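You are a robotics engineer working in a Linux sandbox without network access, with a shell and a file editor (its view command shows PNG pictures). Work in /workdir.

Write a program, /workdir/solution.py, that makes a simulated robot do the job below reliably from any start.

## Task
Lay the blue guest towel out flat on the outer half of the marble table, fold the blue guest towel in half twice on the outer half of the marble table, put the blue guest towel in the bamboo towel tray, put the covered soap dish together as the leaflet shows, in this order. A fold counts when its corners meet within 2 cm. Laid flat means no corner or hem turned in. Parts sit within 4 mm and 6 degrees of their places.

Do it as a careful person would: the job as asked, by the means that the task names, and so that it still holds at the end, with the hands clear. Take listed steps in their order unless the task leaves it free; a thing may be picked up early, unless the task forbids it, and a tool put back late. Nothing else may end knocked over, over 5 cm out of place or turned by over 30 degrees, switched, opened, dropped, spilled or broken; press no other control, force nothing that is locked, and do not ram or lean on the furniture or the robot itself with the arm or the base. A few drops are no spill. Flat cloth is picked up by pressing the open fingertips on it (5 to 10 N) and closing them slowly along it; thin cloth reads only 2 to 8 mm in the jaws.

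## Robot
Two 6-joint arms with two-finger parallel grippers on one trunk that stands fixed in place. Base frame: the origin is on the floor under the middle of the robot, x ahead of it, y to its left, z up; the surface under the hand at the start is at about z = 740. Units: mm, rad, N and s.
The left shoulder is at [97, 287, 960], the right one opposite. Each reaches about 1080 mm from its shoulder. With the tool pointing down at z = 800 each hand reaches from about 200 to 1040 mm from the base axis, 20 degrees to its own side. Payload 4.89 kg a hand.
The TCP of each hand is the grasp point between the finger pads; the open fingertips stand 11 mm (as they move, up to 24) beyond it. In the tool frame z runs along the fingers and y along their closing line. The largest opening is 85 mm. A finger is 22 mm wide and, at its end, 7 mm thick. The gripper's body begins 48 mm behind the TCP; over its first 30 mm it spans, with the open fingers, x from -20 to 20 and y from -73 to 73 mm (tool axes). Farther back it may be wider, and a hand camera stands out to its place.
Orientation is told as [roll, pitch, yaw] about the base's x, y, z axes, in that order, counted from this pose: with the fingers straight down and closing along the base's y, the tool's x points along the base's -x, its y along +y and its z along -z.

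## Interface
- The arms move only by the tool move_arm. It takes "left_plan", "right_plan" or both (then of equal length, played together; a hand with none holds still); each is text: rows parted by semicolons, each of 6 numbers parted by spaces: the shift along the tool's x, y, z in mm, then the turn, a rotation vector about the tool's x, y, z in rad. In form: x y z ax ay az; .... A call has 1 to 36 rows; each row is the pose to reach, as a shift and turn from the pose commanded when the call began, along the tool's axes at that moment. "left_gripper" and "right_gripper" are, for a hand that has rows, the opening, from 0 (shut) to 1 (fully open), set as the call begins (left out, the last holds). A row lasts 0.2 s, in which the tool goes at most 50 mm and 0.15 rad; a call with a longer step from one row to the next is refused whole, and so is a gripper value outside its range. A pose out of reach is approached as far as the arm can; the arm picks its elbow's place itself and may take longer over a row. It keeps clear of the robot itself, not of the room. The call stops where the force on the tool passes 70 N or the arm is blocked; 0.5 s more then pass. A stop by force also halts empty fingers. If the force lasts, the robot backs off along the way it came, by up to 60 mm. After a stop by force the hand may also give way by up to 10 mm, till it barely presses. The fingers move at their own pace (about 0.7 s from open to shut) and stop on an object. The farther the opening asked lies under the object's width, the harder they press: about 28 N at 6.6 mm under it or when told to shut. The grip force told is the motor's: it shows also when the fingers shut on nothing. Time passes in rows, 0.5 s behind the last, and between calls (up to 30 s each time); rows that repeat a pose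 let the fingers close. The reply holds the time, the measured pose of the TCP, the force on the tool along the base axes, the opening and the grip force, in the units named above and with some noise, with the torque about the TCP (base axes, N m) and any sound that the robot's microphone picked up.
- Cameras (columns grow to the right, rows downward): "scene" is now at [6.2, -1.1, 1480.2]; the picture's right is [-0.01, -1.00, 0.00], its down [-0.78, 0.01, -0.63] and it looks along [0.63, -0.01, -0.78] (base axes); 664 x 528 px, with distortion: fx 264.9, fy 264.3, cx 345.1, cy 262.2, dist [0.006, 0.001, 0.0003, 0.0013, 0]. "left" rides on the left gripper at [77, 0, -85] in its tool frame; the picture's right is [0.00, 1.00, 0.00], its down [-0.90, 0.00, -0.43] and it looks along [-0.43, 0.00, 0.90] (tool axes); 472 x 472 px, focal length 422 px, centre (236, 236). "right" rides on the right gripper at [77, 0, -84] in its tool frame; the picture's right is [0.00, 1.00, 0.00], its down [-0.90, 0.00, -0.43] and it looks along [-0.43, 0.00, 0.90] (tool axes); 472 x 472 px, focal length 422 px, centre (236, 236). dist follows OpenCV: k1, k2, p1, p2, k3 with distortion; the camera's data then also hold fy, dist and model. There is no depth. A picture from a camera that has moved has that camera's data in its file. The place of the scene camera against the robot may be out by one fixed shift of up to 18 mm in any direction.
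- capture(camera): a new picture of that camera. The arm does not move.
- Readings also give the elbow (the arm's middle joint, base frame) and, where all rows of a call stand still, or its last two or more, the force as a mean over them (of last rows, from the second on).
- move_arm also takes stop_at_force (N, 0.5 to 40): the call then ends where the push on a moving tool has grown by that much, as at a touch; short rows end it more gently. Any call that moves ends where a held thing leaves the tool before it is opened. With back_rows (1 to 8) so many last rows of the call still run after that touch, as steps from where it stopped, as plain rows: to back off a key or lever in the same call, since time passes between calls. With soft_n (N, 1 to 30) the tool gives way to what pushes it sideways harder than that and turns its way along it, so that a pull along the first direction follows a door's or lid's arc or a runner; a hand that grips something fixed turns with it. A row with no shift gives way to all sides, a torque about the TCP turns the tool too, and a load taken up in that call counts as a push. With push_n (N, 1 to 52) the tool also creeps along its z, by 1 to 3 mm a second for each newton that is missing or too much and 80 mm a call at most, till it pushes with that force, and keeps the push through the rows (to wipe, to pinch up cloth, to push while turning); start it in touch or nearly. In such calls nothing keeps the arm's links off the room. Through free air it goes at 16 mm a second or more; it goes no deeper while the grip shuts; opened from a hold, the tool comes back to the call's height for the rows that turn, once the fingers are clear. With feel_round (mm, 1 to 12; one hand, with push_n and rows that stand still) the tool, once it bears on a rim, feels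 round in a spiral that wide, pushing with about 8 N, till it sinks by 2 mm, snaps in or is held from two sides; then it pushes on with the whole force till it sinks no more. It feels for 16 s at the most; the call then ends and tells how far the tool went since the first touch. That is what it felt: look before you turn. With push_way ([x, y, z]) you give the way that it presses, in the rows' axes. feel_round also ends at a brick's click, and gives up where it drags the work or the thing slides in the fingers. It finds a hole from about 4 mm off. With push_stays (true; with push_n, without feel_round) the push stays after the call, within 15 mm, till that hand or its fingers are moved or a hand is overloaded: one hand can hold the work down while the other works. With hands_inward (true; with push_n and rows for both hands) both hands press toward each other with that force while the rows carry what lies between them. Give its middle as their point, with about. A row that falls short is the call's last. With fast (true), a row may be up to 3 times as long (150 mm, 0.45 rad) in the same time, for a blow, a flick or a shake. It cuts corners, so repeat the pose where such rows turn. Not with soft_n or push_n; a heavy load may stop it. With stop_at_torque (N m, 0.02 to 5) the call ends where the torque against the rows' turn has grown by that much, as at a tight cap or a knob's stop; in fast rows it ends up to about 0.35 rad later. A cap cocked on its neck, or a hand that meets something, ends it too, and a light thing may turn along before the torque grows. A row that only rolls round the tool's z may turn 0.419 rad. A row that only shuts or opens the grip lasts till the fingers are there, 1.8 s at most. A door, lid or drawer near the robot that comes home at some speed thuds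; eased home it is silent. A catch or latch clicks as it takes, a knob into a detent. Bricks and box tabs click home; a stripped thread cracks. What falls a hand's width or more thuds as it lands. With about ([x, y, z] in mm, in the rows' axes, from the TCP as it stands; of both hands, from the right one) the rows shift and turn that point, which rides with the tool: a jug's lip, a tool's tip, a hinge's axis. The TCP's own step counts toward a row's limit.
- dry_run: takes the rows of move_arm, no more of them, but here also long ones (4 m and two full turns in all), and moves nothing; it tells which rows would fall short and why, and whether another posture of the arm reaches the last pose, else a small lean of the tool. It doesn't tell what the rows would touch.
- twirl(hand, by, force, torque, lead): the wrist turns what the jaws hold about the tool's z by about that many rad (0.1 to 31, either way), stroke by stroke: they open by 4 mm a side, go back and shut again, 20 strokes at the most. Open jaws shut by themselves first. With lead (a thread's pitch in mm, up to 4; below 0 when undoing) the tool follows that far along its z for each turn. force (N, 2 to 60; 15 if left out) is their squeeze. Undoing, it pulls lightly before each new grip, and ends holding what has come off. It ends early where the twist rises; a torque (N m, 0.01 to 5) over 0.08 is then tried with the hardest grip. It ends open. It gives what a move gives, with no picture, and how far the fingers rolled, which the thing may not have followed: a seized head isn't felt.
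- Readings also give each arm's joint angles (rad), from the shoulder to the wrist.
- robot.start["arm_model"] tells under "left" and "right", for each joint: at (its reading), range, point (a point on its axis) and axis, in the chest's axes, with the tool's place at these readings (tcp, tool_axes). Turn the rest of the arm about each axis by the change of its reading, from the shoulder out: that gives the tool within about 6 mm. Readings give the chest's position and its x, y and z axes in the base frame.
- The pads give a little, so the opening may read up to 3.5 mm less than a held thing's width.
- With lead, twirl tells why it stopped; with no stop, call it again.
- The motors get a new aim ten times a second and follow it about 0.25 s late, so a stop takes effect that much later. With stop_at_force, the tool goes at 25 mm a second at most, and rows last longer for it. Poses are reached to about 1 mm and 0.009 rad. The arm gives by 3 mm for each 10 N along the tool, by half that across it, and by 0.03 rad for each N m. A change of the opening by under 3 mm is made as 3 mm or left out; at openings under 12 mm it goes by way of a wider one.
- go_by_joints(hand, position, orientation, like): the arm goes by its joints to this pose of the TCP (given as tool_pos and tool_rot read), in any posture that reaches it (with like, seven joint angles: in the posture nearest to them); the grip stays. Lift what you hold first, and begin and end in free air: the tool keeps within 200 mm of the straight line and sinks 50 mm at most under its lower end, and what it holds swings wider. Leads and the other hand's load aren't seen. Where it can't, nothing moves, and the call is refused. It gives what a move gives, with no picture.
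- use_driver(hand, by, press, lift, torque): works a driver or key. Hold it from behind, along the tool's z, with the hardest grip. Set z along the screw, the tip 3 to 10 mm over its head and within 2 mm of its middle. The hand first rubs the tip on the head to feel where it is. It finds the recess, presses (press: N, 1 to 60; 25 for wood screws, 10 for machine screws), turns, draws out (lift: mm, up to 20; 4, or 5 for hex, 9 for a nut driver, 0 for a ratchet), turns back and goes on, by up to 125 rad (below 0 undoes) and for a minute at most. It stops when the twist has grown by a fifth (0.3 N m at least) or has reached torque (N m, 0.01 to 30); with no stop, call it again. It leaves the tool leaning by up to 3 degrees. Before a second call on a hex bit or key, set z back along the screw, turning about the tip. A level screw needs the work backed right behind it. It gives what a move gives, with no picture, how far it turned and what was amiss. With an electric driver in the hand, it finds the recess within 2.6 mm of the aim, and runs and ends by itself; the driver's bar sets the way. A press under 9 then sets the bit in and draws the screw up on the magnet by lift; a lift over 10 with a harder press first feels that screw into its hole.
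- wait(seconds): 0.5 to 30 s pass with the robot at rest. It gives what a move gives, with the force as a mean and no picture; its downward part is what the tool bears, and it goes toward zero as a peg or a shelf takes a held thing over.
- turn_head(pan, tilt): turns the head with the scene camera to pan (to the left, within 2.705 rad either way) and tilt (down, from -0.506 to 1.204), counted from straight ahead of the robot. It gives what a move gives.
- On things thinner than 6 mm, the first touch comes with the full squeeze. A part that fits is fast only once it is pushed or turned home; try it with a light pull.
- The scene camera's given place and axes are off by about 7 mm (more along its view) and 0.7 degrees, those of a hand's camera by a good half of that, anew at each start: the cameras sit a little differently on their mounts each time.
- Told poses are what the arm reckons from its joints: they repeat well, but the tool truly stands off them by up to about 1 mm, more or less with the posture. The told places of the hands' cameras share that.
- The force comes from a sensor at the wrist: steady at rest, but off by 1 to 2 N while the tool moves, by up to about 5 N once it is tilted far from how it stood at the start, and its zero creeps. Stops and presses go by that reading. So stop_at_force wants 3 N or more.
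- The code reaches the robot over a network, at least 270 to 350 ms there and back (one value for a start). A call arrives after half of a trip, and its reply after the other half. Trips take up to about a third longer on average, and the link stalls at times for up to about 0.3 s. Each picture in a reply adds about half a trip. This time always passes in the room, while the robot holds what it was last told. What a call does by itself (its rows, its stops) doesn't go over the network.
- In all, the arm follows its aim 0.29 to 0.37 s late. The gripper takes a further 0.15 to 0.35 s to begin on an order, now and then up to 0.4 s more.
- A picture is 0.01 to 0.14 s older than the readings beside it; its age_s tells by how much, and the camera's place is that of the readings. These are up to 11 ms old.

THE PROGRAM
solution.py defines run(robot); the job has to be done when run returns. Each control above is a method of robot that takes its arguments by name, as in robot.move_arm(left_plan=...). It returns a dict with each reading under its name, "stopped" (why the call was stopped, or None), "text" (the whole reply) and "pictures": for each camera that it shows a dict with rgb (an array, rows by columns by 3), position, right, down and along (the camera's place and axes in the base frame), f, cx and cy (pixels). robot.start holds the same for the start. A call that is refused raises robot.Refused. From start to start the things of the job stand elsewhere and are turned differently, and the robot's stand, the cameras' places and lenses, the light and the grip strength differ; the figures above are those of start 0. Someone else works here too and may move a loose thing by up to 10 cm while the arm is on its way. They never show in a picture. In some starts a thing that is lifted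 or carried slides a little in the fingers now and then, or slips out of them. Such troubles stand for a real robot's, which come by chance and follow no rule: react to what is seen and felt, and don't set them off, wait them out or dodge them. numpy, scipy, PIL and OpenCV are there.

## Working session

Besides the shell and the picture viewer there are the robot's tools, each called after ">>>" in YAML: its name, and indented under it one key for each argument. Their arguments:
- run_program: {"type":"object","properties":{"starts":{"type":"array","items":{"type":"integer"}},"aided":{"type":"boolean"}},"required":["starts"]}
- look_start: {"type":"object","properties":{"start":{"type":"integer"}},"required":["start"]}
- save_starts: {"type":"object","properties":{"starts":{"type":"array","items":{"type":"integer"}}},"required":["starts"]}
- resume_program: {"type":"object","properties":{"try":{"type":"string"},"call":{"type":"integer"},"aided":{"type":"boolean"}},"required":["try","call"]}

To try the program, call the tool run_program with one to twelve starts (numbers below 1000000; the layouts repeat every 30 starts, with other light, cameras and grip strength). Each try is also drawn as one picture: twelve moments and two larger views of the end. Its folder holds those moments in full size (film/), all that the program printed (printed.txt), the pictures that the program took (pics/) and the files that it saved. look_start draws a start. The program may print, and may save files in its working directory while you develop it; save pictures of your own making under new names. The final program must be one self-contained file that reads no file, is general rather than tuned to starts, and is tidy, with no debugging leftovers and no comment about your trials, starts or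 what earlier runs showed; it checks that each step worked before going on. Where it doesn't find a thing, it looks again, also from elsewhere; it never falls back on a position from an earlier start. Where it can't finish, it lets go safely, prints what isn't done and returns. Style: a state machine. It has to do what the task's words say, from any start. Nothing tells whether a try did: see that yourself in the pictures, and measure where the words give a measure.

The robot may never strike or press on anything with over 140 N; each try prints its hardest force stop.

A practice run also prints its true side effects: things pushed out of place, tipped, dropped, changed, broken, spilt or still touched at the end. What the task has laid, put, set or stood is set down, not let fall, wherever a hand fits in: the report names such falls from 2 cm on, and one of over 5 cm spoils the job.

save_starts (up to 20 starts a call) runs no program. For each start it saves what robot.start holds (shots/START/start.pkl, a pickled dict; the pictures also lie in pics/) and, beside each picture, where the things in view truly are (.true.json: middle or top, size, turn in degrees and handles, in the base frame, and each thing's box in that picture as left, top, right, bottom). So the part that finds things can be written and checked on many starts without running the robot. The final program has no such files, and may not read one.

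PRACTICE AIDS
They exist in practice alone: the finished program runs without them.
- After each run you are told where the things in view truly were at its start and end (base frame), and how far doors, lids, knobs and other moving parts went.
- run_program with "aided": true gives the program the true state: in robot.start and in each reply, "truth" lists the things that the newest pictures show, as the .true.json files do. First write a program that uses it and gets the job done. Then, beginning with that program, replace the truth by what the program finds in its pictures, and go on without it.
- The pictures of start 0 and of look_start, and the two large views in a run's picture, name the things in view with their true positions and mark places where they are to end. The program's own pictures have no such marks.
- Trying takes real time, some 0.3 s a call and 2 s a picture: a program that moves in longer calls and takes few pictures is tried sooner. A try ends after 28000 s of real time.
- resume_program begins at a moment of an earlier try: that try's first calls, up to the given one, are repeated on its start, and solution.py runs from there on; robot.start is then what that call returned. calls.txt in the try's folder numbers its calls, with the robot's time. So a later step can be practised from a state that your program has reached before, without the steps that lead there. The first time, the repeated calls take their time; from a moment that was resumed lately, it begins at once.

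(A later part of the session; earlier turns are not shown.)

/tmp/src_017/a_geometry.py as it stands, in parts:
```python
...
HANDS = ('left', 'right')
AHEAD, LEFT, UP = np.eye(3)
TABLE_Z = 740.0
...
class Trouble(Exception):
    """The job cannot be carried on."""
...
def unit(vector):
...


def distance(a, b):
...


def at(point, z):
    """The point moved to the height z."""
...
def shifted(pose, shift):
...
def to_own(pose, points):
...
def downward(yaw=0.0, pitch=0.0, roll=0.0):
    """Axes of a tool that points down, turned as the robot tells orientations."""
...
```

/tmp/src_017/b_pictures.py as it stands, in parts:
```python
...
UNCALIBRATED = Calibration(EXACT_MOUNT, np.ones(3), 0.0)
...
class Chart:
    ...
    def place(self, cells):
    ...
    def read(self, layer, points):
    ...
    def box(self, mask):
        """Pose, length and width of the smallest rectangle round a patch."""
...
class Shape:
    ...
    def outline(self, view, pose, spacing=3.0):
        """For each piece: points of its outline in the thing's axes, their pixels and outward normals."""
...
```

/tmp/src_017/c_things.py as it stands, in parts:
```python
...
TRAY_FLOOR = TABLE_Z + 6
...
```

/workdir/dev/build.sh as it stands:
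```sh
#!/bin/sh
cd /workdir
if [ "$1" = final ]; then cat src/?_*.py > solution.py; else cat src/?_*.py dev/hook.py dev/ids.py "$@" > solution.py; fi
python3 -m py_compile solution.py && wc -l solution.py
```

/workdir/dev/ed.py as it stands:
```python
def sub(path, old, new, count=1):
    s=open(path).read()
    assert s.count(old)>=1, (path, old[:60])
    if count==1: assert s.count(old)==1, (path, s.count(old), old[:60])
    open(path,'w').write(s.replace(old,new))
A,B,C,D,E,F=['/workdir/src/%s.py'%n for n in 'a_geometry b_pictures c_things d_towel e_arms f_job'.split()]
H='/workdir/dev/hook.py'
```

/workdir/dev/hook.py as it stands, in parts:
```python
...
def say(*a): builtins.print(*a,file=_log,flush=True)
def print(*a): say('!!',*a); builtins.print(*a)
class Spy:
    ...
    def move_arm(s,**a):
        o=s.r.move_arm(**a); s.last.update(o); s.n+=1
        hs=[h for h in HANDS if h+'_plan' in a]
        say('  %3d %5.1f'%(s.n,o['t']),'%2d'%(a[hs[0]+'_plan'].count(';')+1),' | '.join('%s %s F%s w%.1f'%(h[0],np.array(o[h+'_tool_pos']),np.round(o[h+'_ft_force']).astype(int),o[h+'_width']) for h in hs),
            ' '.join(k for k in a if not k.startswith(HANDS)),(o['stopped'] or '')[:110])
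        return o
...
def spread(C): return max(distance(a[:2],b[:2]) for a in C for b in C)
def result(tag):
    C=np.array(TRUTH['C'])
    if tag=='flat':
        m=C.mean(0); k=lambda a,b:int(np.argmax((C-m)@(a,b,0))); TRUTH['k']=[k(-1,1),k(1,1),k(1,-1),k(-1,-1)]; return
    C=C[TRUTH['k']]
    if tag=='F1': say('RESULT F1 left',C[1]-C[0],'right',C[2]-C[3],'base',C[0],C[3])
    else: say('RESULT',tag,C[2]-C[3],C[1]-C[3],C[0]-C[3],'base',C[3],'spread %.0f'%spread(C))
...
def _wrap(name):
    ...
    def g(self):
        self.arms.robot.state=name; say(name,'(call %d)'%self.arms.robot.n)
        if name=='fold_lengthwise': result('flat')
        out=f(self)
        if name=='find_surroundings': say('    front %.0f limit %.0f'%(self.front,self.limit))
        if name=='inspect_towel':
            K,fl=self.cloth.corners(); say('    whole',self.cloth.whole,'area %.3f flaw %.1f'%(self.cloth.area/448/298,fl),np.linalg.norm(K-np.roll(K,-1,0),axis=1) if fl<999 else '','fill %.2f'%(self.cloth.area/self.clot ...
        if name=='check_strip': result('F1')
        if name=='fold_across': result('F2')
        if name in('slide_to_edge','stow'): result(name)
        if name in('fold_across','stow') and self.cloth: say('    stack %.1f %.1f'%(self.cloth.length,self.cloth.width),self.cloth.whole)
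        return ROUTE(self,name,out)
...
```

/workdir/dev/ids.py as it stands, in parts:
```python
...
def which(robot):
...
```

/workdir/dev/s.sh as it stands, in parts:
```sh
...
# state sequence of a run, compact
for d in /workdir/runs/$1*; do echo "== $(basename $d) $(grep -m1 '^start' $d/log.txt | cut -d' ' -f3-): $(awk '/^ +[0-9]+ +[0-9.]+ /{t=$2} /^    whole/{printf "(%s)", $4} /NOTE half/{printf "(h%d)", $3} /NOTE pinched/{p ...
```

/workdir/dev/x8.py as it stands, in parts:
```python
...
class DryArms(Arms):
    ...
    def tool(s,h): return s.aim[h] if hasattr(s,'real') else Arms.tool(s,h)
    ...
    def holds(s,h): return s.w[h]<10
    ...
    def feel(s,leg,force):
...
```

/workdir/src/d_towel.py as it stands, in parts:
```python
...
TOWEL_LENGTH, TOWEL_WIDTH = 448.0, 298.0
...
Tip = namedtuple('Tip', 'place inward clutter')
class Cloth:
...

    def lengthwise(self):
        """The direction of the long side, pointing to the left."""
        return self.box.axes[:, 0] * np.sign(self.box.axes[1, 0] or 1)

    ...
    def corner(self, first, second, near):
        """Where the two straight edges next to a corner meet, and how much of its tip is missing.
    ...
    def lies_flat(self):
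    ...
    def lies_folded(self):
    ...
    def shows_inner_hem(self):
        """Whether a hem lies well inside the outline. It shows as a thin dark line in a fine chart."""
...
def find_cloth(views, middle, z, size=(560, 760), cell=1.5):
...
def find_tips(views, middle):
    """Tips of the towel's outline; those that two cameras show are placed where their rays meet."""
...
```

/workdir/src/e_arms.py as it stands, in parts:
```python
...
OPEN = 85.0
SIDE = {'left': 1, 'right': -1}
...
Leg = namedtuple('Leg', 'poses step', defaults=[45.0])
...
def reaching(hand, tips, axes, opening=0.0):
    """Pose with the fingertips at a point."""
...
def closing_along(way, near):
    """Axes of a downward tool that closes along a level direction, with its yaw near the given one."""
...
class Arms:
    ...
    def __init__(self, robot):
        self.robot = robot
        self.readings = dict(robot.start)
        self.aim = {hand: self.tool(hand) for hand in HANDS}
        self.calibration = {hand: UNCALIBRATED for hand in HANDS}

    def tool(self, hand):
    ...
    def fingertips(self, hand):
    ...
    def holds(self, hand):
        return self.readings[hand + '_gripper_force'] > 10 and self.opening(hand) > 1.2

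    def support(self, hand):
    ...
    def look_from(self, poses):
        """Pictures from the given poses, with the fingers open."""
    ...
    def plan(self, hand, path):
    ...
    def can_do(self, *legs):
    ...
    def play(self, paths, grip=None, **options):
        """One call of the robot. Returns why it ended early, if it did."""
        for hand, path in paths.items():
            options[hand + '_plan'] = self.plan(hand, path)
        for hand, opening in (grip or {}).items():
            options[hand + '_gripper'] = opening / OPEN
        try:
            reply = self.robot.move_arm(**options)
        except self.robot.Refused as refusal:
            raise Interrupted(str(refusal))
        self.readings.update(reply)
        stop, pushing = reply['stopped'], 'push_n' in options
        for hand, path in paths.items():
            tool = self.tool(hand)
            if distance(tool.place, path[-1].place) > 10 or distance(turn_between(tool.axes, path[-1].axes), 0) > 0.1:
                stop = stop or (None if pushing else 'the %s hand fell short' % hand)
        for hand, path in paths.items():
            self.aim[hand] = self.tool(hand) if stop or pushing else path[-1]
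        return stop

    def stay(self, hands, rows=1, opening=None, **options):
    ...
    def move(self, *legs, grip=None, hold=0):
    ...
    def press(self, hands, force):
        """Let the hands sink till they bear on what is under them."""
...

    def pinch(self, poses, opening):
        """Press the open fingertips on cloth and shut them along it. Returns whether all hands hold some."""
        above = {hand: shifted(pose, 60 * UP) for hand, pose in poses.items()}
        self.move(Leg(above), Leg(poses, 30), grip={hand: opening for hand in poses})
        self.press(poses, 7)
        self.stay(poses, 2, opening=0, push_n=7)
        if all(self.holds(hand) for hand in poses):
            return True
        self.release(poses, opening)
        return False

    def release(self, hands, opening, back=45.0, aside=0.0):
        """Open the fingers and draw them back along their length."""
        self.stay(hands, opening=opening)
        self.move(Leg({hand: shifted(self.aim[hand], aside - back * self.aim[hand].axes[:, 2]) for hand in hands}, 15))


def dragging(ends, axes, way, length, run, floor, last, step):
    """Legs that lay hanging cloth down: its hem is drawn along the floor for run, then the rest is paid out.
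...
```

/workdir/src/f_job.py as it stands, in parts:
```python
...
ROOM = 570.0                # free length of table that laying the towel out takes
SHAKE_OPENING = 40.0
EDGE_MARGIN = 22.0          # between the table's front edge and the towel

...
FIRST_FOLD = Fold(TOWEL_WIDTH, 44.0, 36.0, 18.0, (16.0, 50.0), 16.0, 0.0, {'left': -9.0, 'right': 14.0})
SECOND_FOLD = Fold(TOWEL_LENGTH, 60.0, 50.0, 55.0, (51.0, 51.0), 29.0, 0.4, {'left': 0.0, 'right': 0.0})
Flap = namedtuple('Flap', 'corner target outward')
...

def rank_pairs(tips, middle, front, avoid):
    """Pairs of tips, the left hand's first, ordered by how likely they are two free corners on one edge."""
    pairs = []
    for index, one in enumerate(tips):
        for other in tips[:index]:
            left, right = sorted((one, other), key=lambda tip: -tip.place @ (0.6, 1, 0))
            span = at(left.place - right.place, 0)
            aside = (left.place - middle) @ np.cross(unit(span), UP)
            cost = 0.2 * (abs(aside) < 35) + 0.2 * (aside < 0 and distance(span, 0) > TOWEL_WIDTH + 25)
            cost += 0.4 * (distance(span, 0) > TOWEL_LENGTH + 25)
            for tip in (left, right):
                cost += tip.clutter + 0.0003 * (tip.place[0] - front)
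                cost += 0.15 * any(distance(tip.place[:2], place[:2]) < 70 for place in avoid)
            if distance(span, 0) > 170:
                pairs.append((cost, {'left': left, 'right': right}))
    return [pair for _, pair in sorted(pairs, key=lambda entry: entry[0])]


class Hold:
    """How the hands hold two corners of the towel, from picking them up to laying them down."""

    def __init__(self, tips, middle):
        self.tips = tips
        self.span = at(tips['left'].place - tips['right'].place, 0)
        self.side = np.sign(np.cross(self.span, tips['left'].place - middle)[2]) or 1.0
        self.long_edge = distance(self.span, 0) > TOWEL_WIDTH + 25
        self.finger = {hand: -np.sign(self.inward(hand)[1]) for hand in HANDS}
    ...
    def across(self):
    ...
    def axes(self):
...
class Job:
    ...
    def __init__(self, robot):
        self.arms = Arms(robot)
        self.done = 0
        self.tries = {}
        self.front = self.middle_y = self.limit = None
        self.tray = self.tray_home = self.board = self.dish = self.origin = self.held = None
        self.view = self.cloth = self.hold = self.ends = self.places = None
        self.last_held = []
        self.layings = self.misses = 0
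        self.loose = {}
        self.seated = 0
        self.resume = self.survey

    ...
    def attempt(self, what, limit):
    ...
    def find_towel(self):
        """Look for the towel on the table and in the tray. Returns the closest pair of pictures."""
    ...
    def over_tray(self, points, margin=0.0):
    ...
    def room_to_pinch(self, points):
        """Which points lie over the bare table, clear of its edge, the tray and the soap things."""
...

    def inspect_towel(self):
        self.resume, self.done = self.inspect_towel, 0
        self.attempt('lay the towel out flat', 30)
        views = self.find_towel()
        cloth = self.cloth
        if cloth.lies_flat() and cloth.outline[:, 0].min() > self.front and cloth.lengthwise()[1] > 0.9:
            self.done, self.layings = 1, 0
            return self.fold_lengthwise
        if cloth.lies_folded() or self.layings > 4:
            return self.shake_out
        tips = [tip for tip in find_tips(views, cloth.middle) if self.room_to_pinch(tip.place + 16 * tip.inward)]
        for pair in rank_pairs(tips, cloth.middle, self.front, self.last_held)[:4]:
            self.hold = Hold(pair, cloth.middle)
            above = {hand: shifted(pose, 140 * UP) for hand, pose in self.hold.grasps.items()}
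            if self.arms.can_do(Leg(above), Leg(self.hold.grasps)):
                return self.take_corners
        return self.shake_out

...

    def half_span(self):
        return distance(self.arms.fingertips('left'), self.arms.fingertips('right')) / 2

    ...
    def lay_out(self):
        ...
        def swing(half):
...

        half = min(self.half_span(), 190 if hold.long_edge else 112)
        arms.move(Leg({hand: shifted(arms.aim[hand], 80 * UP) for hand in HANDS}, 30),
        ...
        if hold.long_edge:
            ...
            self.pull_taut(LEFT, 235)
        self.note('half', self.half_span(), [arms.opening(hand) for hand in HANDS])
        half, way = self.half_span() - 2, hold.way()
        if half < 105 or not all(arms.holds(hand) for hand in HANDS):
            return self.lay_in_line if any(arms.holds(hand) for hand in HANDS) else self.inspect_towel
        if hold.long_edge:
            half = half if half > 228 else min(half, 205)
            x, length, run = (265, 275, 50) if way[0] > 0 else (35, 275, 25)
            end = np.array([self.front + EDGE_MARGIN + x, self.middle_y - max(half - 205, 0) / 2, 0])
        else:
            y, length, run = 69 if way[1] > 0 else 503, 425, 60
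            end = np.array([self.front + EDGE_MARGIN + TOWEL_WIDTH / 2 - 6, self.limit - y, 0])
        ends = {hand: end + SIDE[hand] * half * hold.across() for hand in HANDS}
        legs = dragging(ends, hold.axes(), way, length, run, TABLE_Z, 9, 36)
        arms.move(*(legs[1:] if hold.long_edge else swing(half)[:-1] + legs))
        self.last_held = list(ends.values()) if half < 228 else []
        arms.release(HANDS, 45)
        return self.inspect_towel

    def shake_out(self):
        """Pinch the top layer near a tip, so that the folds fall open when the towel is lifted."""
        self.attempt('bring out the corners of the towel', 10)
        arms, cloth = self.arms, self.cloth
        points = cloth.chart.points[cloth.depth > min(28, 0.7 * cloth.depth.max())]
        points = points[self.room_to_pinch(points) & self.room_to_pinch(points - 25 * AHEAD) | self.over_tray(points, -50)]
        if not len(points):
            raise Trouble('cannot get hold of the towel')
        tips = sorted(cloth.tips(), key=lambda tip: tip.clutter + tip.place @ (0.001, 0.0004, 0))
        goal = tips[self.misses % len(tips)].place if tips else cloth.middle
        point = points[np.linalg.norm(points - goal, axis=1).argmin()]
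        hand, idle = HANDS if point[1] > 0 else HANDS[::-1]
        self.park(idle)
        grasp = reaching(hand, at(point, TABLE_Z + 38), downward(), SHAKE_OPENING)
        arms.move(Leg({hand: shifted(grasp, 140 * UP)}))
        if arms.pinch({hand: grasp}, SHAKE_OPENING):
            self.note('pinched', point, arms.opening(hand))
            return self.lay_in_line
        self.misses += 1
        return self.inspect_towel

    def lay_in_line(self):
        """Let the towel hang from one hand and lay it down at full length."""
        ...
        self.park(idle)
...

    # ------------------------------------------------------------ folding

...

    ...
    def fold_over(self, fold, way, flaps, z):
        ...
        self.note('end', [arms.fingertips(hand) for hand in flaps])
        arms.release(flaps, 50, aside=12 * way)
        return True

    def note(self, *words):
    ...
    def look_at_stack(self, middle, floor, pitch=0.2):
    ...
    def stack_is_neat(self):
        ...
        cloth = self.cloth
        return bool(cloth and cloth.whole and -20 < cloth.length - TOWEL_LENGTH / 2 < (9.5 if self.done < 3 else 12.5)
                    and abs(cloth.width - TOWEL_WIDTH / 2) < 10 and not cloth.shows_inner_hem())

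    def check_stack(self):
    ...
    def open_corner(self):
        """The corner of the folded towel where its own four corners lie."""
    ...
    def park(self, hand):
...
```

```bash
cd /workdir && python3 - <<'EOF'
import re,glob
for f in sorted(glob.glob('runs/019*/log.txt')):
    T=open(f).read(); S=re.split(r'^(?=[a-z_]+ \(call)',T,flags=re.M)
    for i,b in enumerate(S):
        if b.startswith('take_corners') and not S[i+1:i+2]==[] and not S[i+1].startswith('lay_out'):
            L=[l for l in b.split('\n') if 'push_n' in l]
            if L:
                tips=re.findall(r'array\(\[([^\]]*)\]',S[i-1].split('whole')[-1])
                print(f[9:16],[[round(float(x)) for x in t.split(',')] for t in tips],len(L),re.sub(r'\s+',' ',L[-1][14:-8]))
            else: print(f[9:16],'look',end='; ')
EOF
```

```text
start11 [[636, 326, 766], [670, -112, 746]] 2  l [626.3 311. 767.6] F[ 0 -6 7] w6.7 | r [661.2 -99.1 767.1] F[0 5 7] w4.8
start11 [[394, 327, 746], [412, -109, 746]] 2  l [405.9 313.4 767. ] F[ 1 -7 6] w4.8 | r [423.7 -95.8 767.5] F[0 6 7] w6.3
start2/ [[587, 214, 761], [596, -202, 746]] 2  l [583.5 198.3 769.9] F[ 0 -2 7] w7.6 | r [ 581.7 -196.1 773.7] F[1 0 7] w6.0
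start2/ look; start2/ look; start2/ look; start2/ [[534, 56, 749], [648, -206, 746]] 2  l [551.5 56. 774.5] F[ 2 -1 7] w0.0 | r [ 651. -186.6 767.4] F[-1 2 8] w3.2
start2/ look; start2/ look; start2/ look; start5/ [[655, 293, 746], [384, 212, 746]] 2  l [644.9 277.8 767. ] F[-6 -3 7] w4.0 | r [399.8 204. 766.5] F[6 1 7] w4.4
start5/ look; start5/ look; start5/ look; start5/ look; start5/ [[467, 144, 746], [536, -136, 746]] 2  l [481.8 152.7 769.9] F[1 1 7] w4.4 | r [ 536.2 -120.6 770. ] F[ 0 -1 6] w3.2
start6/ [[753, 281, 762], [695, -129, 760]] 2  l [739. 272.5 772.9] F[-1 0 7] w5.6 | r [ 680.8 -120.8 773.8] F[-2 1 7] w8.0
start9/ [[536, -30, 746], [598, -201, 747]] 2  l [553.6 -30.5 782.5] F[ 3 -4 7] w3.6 | r [ 606.2 -185.8 774.8] F[1 4 6] w8.0
start9/ [[553, 290, 747], [608, -113, 749]] 2  l [568.7 285.1 767.5] F[2 0 8] w4.8 | r [617. -98.3 766.7] F[1 0 6] w3.6
start9/ [[552, 294, 749], [753, -87, 764]] 2  l [568.3 287.9 767.4] F[ 1 -2 8] w5.2 | r [739.7 -76.5 769.1] F[-1 2 8] w6.3
start9/ [[527, 132, 751], [616, -135, 751]] 2  l [543. 130.4 769.5] F[-2 0 9] w7.6 | r [ 623.3 -119.8 766.7] F[1 2 8] w4.0
start9/ look; start9/ [[517, 132, 749], [612, -149, 749]] 2  l [533.7 128.2 767.7] F[ 1 -3 7] w6.1 | r [ 618.2 -131.2 767. ] F[-2 4 7] w2.7
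```

```bash
cd /workdir/dev && python3 - <<'EOF'
from ed import *
# ---- arms
sub(E,"""        return self.readings[hand + '_gripper_force'] > 10 and self.opening(hand) > 1.2
""","""        return self.opening(hand) > self.grip[hand] + 1.2
""")
sub(E,"""        self.calibration = {hand: UNCALIBRATED for hand in HANDS}
""","""        self.grip = {hand: OPEN for hand in HANDS}
        self.calibration = {hand: UNCALIBRATED for hand in HANDS}
""")
sub(E,"""        self.readings.update(reply)
""","""        self.readings.update(reply)
        self.grip.update(grip or {})
""")
sub(E,"""            if distance(tool.place, path[-1].place) > 10 or""","""            if distance(tool.place, path[-1].place) > 14 or""")
sub(E,"""        for hand, path in paths.items():
            self.aim[hand] = self.tool(hand) if stop or pushing else path[-1]
        return stop
""","""        for hand in HANDS if stop else paths:
            self.aim[hand] = self.tool(hand) if stop or pushing else paths[hand][-1]
        return stop
""")
sub(E,"""    def pinch(self, poses, opening):
        \"\"\"Press the open fingertips on cloth and shut them along it. Returns whether all hands hold some.\"\"\"
        above = {hand: shifted(pose, 60 * UP) for hand, pose in poses.items()}
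        self.move(Leg(above), Leg(poses, 30), grip={hand: opening for hand in poses})
        self.press(poses, 7)
        self.stay(poses, 2, opening=0, push_n=7)
        if all(self.holds(hand) for hand in poses):
            return True
        self.release(poses, opening)
        return False

    def release(self, hands, opening, back=45.0, aside=0.0):
        \"\"\"Open the fingers and draw them back along their length.\"\"\"
        self.stay(hands, opening=opening)
        self.move(Leg({hand: shifted(self.aim[hand], aside - back * self.aim[hand].axes[:, 2]) for hand in hands}, 15))
""","""    def pinch(self, poses, opening):
        \"\"\"Press the open fingertips on cloth and shut them along it. Returns whether all hands hold some.\"\"\"
        above = {hand: shifted(pose, 60 * UP) for hand, pose in poses.items()}
        self.move(Leg(above), Leg(poses, 30), grip={hand: opening for hand in poses})
        self.press(poses, 7)
        self.stay(poses, 2, opening=0, push_n=7)
        if all(self.holds(hand) for hand in poses):
            return True
        self.release(poses, opening)
        return False

    def release(self, hands, opening, back=45.0):
        \"\"\"Open the fingers and draw them back along their length.\"\"\"
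        self.stay(hands, opening=opening)
        self.move(Leg({hand: shifted(self.aim[hand], -back * self.aim[hand].axes[:, 2]) for hand in hands}, 15))
""")
# ---- cloth
sub(D,"""    def lengthwise(self):
""","""    def hem_between(self, one, other):
        \"\"\"Whether the outline runs straight between two points, for the length of one of the towel's edges.\"\"\"
        line, aside = np.linspace(one, other, 16)[1:-1], 14 * unit(np.cross(other - one, UP))
        contrast = self.chart.read(self.mask, line + aside) - self.chart.read(self.mask, line - aside)
        length = distance(one[:2], other[:2])
        return abs(contrast.mean()) > 0.75 and min(abs(length + 10 - edge) for edge in (TOWEL_LENGTH, TOWEL_WIDTH)) < 28

    def lengthwise(self):
""")
# ---- job
s=open(F).read()
a=s.index("def rank_pairs"); b=s.index("class Hold:")
s=s[:a]+'''def rank_pairs(cloth, tips, by_span):
    """Pairs of tips, ordered by how likely they are two free corners on one edge, or by their span."""
    pairs = []
    for index, one in enumerate(tips):
        for other in tips[:index]:
            left, right = sorted((one, other), key=lambda tip: -tip.place @ (0.6, 1, 0))
            span = at(left.place - right.place, 0)
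            length, aside = distance(span, 0), (left.place - cloth.middle) @ np.cross(unit(span), UP)
            cost = left.clutter + right.clutter + 0.0003 * (left.place[0] + right.place[0])
            cost += 0.2 * (abs(aside) < 35) + 0.2 * (aside < 0 and length > TOWEL_WIDTH + 25)
            cost += 0.4 * (length > TOWEL_LENGTH + 25) - 0.3 * cloth.hem_between(left.place, right.place)
            if length > 170:
                pairs.append((cost - by_span * length / 100, {'left': left, 'right': right}))
    return [pair for _, pair in sorted(pairs, key=lambda entry: entry[0])]


'''+s[b:]
a=s.index("    def inspect_towel(self):"); b=s.index("    def half_span(self):")
s=s[:a]+'''    def distrust(self, tip):
        \"\"\"The tip, rated worse if it was held last or has been tried in vain.\"\"\"
        count = sum(distance(tip.place[:2], place[:2]) < 70 for place in self.tried)
        return tip._replace(clutter=tip.clutter + 0.15 * count)

    def inspect_towel(self):
        self.resume, self.done = self.inspect_towel, 0
        self.attempt('lay the towel out flat', 40)
        views = self.find_towel()
        cloth = self.cloth
        if cloth.lies_flat() and cloth.outline[:, 0].min() > self.front and cloth.lengthwise()[1] > 0.9:
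            self.done, self.layings, self.in_line = 1, 0, False
            return self.fold_lengthwise
        if self.layings > 4 or cloth.lies_folded() and not self.in_line:
            return self.shake_out
        tips = [self.distrust(tip) for tip in find_tips(views, cloth.middle)
                if self.room_to_pinch(tip.place + 16 * tip.inward)]
        for pair in rank_pairs(cloth, tips, self.in_line)[:4]:
            self.hold = Hold(pair, cloth.middle)
            above = {hand: shifted(pose, 140 * UP) for hand, pose in self.hold.grasps.items()}
            if self.arms.can_do(Leg(above), Leg(self.hold.grasps)):
                return self.take_corners
        return self.shake_out

    def take_corners(self):
        \"\"\"Look closely whether the two corners still lie there, and pinch them.\"\"\"
        self.layings += 1
        grasps, tips = self.hold.grasps, self.hold.tips
        views = self.arms.look_from({hand: shifted(pose, 140 * UP) for hand, pose in grasps.items()})
        for hand, view in zip(grasps, views):
            near = find_cloth([view], tips[hand].place, tips[hand].place[2], (300, 300))
            if not near or all(distance(tip.place, tips[hand].place) > 25 for tip in near.tips()):
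                self.tried += [tips[hand].place] * 2
                return self.inspect_towel
        self.tried += [tip.place for tip in tips.values()]
        return self.lay_out if self.arms.pinch(grasps, 52) else self.inspect_towel

'''+s[b:]
a=s.index("        self.note('half'"); b=s.index("    # ------------------------------------------------------------ folding")
s=s[:a]+'''        self.note('half', self.half_span(), [arms.opening(hand) for hand in HANDS])
        half, way = self.half_span() - 2, hold.way()
        if not (108 < half < 142 or half > 186):
            arms.release([max(HANDS, key=lambda hand: hold.tips[hand].clutter)], 45)
        if not all(arms.holds(hand) for hand in HANDS):
            return self.lay_in_line
        diagonal = half > 215
        if hold.long_edge:
            half = half if diagonal else min(half, 205)
            x, length, run = (265, 275, 50) if way[0] > 0 else (35, 275, 25)
            end = np.array([self.front + EDGE_MARGIN + x, self.middle_y - 15 * diagonal, 0])
        else:
            y, length, run = 69 if way[1] > 0 else 503, 425, 60
            end = np.array([self.front + EDGE_MARGIN + TOWEL_WIDTH / 2 - 6, self.limit - y, 0])
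        ends = {hand: end + SIDE[hand] * half * hold.across() for hand in HANDS}
        legs = dragging(ends, hold.axes(), way, length, run, TABLE_Z, 9, 36)
        arms.move(*(legs[1:] if hold.long_edge else swing(half)[:-1] + legs))
        self.tried, self.in_line = [] if diagonal else list(ends.values()), False
        arms.release(HANDS, 45)
        return self.inspect_towel

    def shake_out(self):
        \"\"\"Pinch no more than the top layer near a tip, so that the folds fall open when the towel is lifted.\"\"\"
        self.attempt('bring out the corners of the towel', 14)
        arms, cloth = self.arms, self.cloth
        points = cloth.chart.points[cloth.depth > min(26, 0.7 * cloth.depth.max())]
        points = points[self.room_to_pinch(points - 25 * AHEAD) | self.over_tray(points, -50)]
        if not len(points):
            raise Trouble('cannot get hold of the towel')
        tip = min(map(self.distrust, cloth.tips()), key=lambda tip: tip.clutter + tip.place @ (0.002, 0.001, 0),
                  default=Tip(cloth.middle, LEFT, 0))
        point = points[np.linalg.norm(points - tip.place, axis=1).argmin()]
        self.tried.append(tip.place)
        hand, idle = HANDS if point[1] > 0 else HANDS[::-1]
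        self.park(idle)
        above = reaching(hand, at(point, TABLE_Z + 60), downward(), SHAKE_TRIES[0][0])
        arms.move(Leg({hand: shifted(above, 100 * UP)}), Leg({hand: above}), grip={hand: SHAKE_TRIES[0][0]})
        for opening, force in SHAKE_TRIES:
            arms.stay([hand], opening=opening)
            arms.feel(Leg({hand: reaching(hand, at(point, TABLE_Z), downward(), opening)}, 5), 3)
            arms.stay([hand], 2, opening=0, push_n=force)
            self.note('pinched', point, opening, force, arms.opening(hand))
            if arms.holds(hand) and arms.opening(hand) < 6:
                return self.lay_in_line
            arms.release([hand], opening, 25)
        return self.inspect_towel

    def lay_in_line(self):
        \"\"\"Let the towel hang from one hand and lay it down at full length. Its trailing tip is then a corner.\"\"\"
        arms = self.arms
        hand, idle = HANDS if arms.holds('left') else HANDS[::-1]
        if not arms.holds(hand):
            return self.inspect_towel
        if arms.holds(idle):
            arms.release([idle], 45)
        arms.move(Leg({hand: reaching(hand, at(arms.fingertips(hand), TABLE_Z + 500), arms.aim[hand].axes)}, 40))
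        self.park(idle)
        line = np.array([150, 450 * SIDE[hand], 0])
        start = np.array([self.front + 115, self.middle_y - 15, 0]) - LEFT * line / 2
        stations = ((0, 540, 45), (0.06, 505, 15), (0.16, 470, 15), (0.97, 35, 36), (1, 18, 12))
        arms.move(*[Leg({hand: reaching(hand, at(start + share * line, TABLE_Z + height), downward())}, step)
                    for share, height, step in stations])
        self.tried, self.layings, self.in_line = [start + line] * 2, 0, True
        arms.release([hand], 45)
        return self.inspect_towel

'''+s[b:]
s=s.replace("SHAKE_OPENING = 40.0\n","SHAKE_TRIES = ((34.0, 4.0), (26.0, 3.0), (40.0, 6.0))\n")
s=s.replace("""        self.last_held = []
        self.layings = self.misses = 0
""","""        self.tried, self.layings, self.in_line = [], 0, False
""")
open(F,'w').write(s)
sub(F,"""        arms.release(flaps, 50, aside=12 * way)
""","""        arms.stay(flaps, opening=50)
        arms.move(*[Leg({hand: shifted(arms.aim[hand], ahead * way + up * UP) for hand in flaps}, 15)
                    for ahead, up in ((6, 12), (50, 22), (55, 50))])
""")
sub(F,"29.0, 0.4, {'left': 0.0, 'right': 0.0})","29.0, 0.4, {'left': -4.0, 'right': -4.0})")
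sub(F,"""        return bool(cloth and cloth.whole and -20 < cloth.length - TOWEL_LENGTH / 2 < (9.5 if self.done < 3 else 12.5)
                    and abs(cloth.width - TOWEL_WIDTH / 2) < 10 and not cloth.shows_inner_hem())
""","""        allowance = 0.7 * self.tries['fold the towel in half again'] + (self.done == 3)
        return bool(cloth and cloth.whole and -15 < cloth.length - TOWEL_LENGTH / 2 < 9 + allowance
                    and -10 < cloth.width - TOWEL_WIDTH / 2 < 5.5 + allowance and not cloth.shows_inner_hem())
""")
sub(H,"'%s %s F%s w%.1f'%(h[0],np.array(o[h+'_tool_pos']),np.round(o[h+'_ft_force']).astype(int),o[h+'_width'])","'%s %s F%s g%d w%.1f'%(h[0],np.array(o[h+'_tool_pos']),np.round(o[h+'_ft_force']).astype(int),o[h+'_gripper_force'],o[h+'_width'])")
sub(H,"""        if name=='fold_lengthwise': result('flat')
""","""        if name=='fold_lengthwise': result('flat')
        if name=='take_corners': say('    NOTE true',[int(min(distance(t.place[:2],c[:2]) for c in np.array(TRUTH['C']))) for t in self.hold.tips.values()] if 'C' in TRUTH else '')
""")
sub(H,"def result(tag):\n","def result(tag):\n    if 'C' not in TRUTH: return\n")
EOF
grep -n "last_held\|misses" ../src/*.py; cat > x11.py <<'EOF'
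# redo again and again: after the strip (1), the stack (2) or the stowing (3); the stowing ends with a pat on the corner
VAR={2:[1,3,2],5:[2,3,1],6:[3,2,1],8:[1,2,3],9:[2,1,3],11:[3,1,2]}
def SETUP(job,robot):
    job.id=which(robot); job.plan=list(VAR.get(job.id,[3,2,1])); say('start',job.id,job.plan)
def pat(job):
    A=job.arms; c=job.open_corner(); along=job.cloth.lengthwise(); inw=np.cross(along,UP)
    for way,side,depth in ((along,inw,9),):
        ax=closing_along(way,0); p=lambda d,z: {'right':reaching('right',at(c+14*side+(d-7)*way,TRAY_FLOOR+z),ax)}
        A.move(Leg(p(-8,70)),grip={'right':0}); A.move(Leg(p(-8,2),15),Leg(p(depth,2),4),Leg(p(-6,2),6),Leg(p(-6,70),20))
        job.look_at_stack(job.tray.place,TRAY_FLOOR); result('patted'); say('    stack %.1f %.1f'%(job.cloth.length,job.cloth.width))
def ROUTE(job,name,out):
    if name=='stow' and job.cloth:
        say('    in tray',to_own(job.tray,job.cloth.box.place))
        if job.cloth.length<250 and job.cloth.width<170: pat(job)
    if job.arms.readings['t']>800 or not job.plan: return None
    if out=={1:job.fold_across,2:job.slide_to_edge,3:job.return_tray}[job.plan[0]]:
        job.plan.pop(0); say('FORCED'); return job.inspect_towel
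    return out
EOF
sed -i 's|/NOTE half/|/NOTE true/{gsub(/ /,""); printf "%s", substr($0,9)} /NOTEhalf\|NOTE half/|' s.sh
cd .. && dev/build.sh dev/x11.py && timeout 300 python3 dev/mock2.py 9; grep -E "^[a-z!TF]" /tmp/mock/log.txt | cut -d' ' -f1 | tr '\n' ' ' | cut -c1-900; grep -A12 Traceback /tmp/mock/log.txt
```

```text
../src/b_pictures.py:172:    def misses(trial):
../src/b_pictures.py:177:    now = misses(pose)
../src/b_pictures.py:178:    slopes = np.array([(misses(moved(step)) - now) / step.sum() for step in np.diag([0.1] * 3 + [0.001] * 3)]).T
1869 solution.py
Not done: lay the towel out flat
Not done: fold the towel in half
Not done: fold the towel in half again
Not done: put the towel in the tray
Not done: put the soap dish together
sim time 426.25000000000034
start survey find_surroundings make_room make_room inspect_towel take_corners lay_out inspect_towel fold_lengthwise check_strip fold_across check_stack FORCED inspect_towel shake_out lay_in_line inspect_towel take_corners lay_out inspect_towel fold_lengthwise check_strip FORCED inspect_towel shake_out lay_in_line inspect_towel take_corners lay_out inspect_towel fold_lengthwise check_strip fold_across check_stack slide_to_edge stow check_stack FORCED inspect_towel !! !! !! !! !! wall 
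```

```bash
cd /workdir; ls; ls runs | tail -5; wc -l src/*.py solution.py; cat dev/x11.py
```

```text
__pycache__
dev
pics
runs
shots
sim
solution.py
src
start0
019_start2
019_start5
019_start6
019_start8
019_start9
   120 src/a_geometry.py
   285 src/b_pictures.py
   105 src/c_things.py
   161 src/d_towel.py
   228 src/e_arms.py
   861 src/f_job.py
  1869 solution.py
  3629 total
# redo again and again: after the strip (1), the stack (2) or the stowing (3); the stowing ends with a pat on the corner
VAR={2:[1,3,2],5:[2,3,1],6:[3,2,1],8:[1,2,3],9:[2,1,3],11:[3,1,2]}
def SETUP(job,robot):
    job.id=which(robot); job.plan=list(VAR.get(job.id,[3,2,1])); say('start',job.id,job.plan)
def pat(job):
    A=job.arms; c=job.open_corner(); along=job.cloth.lengthwise(); inw=np.cross(along,UP)
    for way,side,depth in ((along,inw,9),):
        ax=closing_along(way,0); p=lambda d,z: {'right':reaching('right',at(c+14*side+(d-7)*way,TRAY_FLOOR+z),ax)}
        A.move(Leg(p(-8,70)),grip={'right':0}); A.move(Leg(p(-8,2),15),Leg(p(depth,2),4),Leg(p(-6,2),6),Leg(p(-6,70),20))
        job.look_at_stack(job.tray.place,TRAY_FLOOR); result('patted'); say('    stack %.1f %.1f'%(job.cloth.length,job.cloth.width))
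def ROUTE(job,name,out):
    if name=='stow' and job.cloth:
        say('    in tray',to_own(job.tray,job.cloth.box.place))
        if job.cloth.length<250 and job.cloth.width<170: pat(job)
    if job.arms.readings['t']>800 or not job.plan: return None
    if out=={1:job.fold_across,2:job.slide_to_edge,3:job.return_tray}[job.plan[0]]:
        job.plan.pop(0); say('FORCED'); return job.inspect_towel
    return out
```

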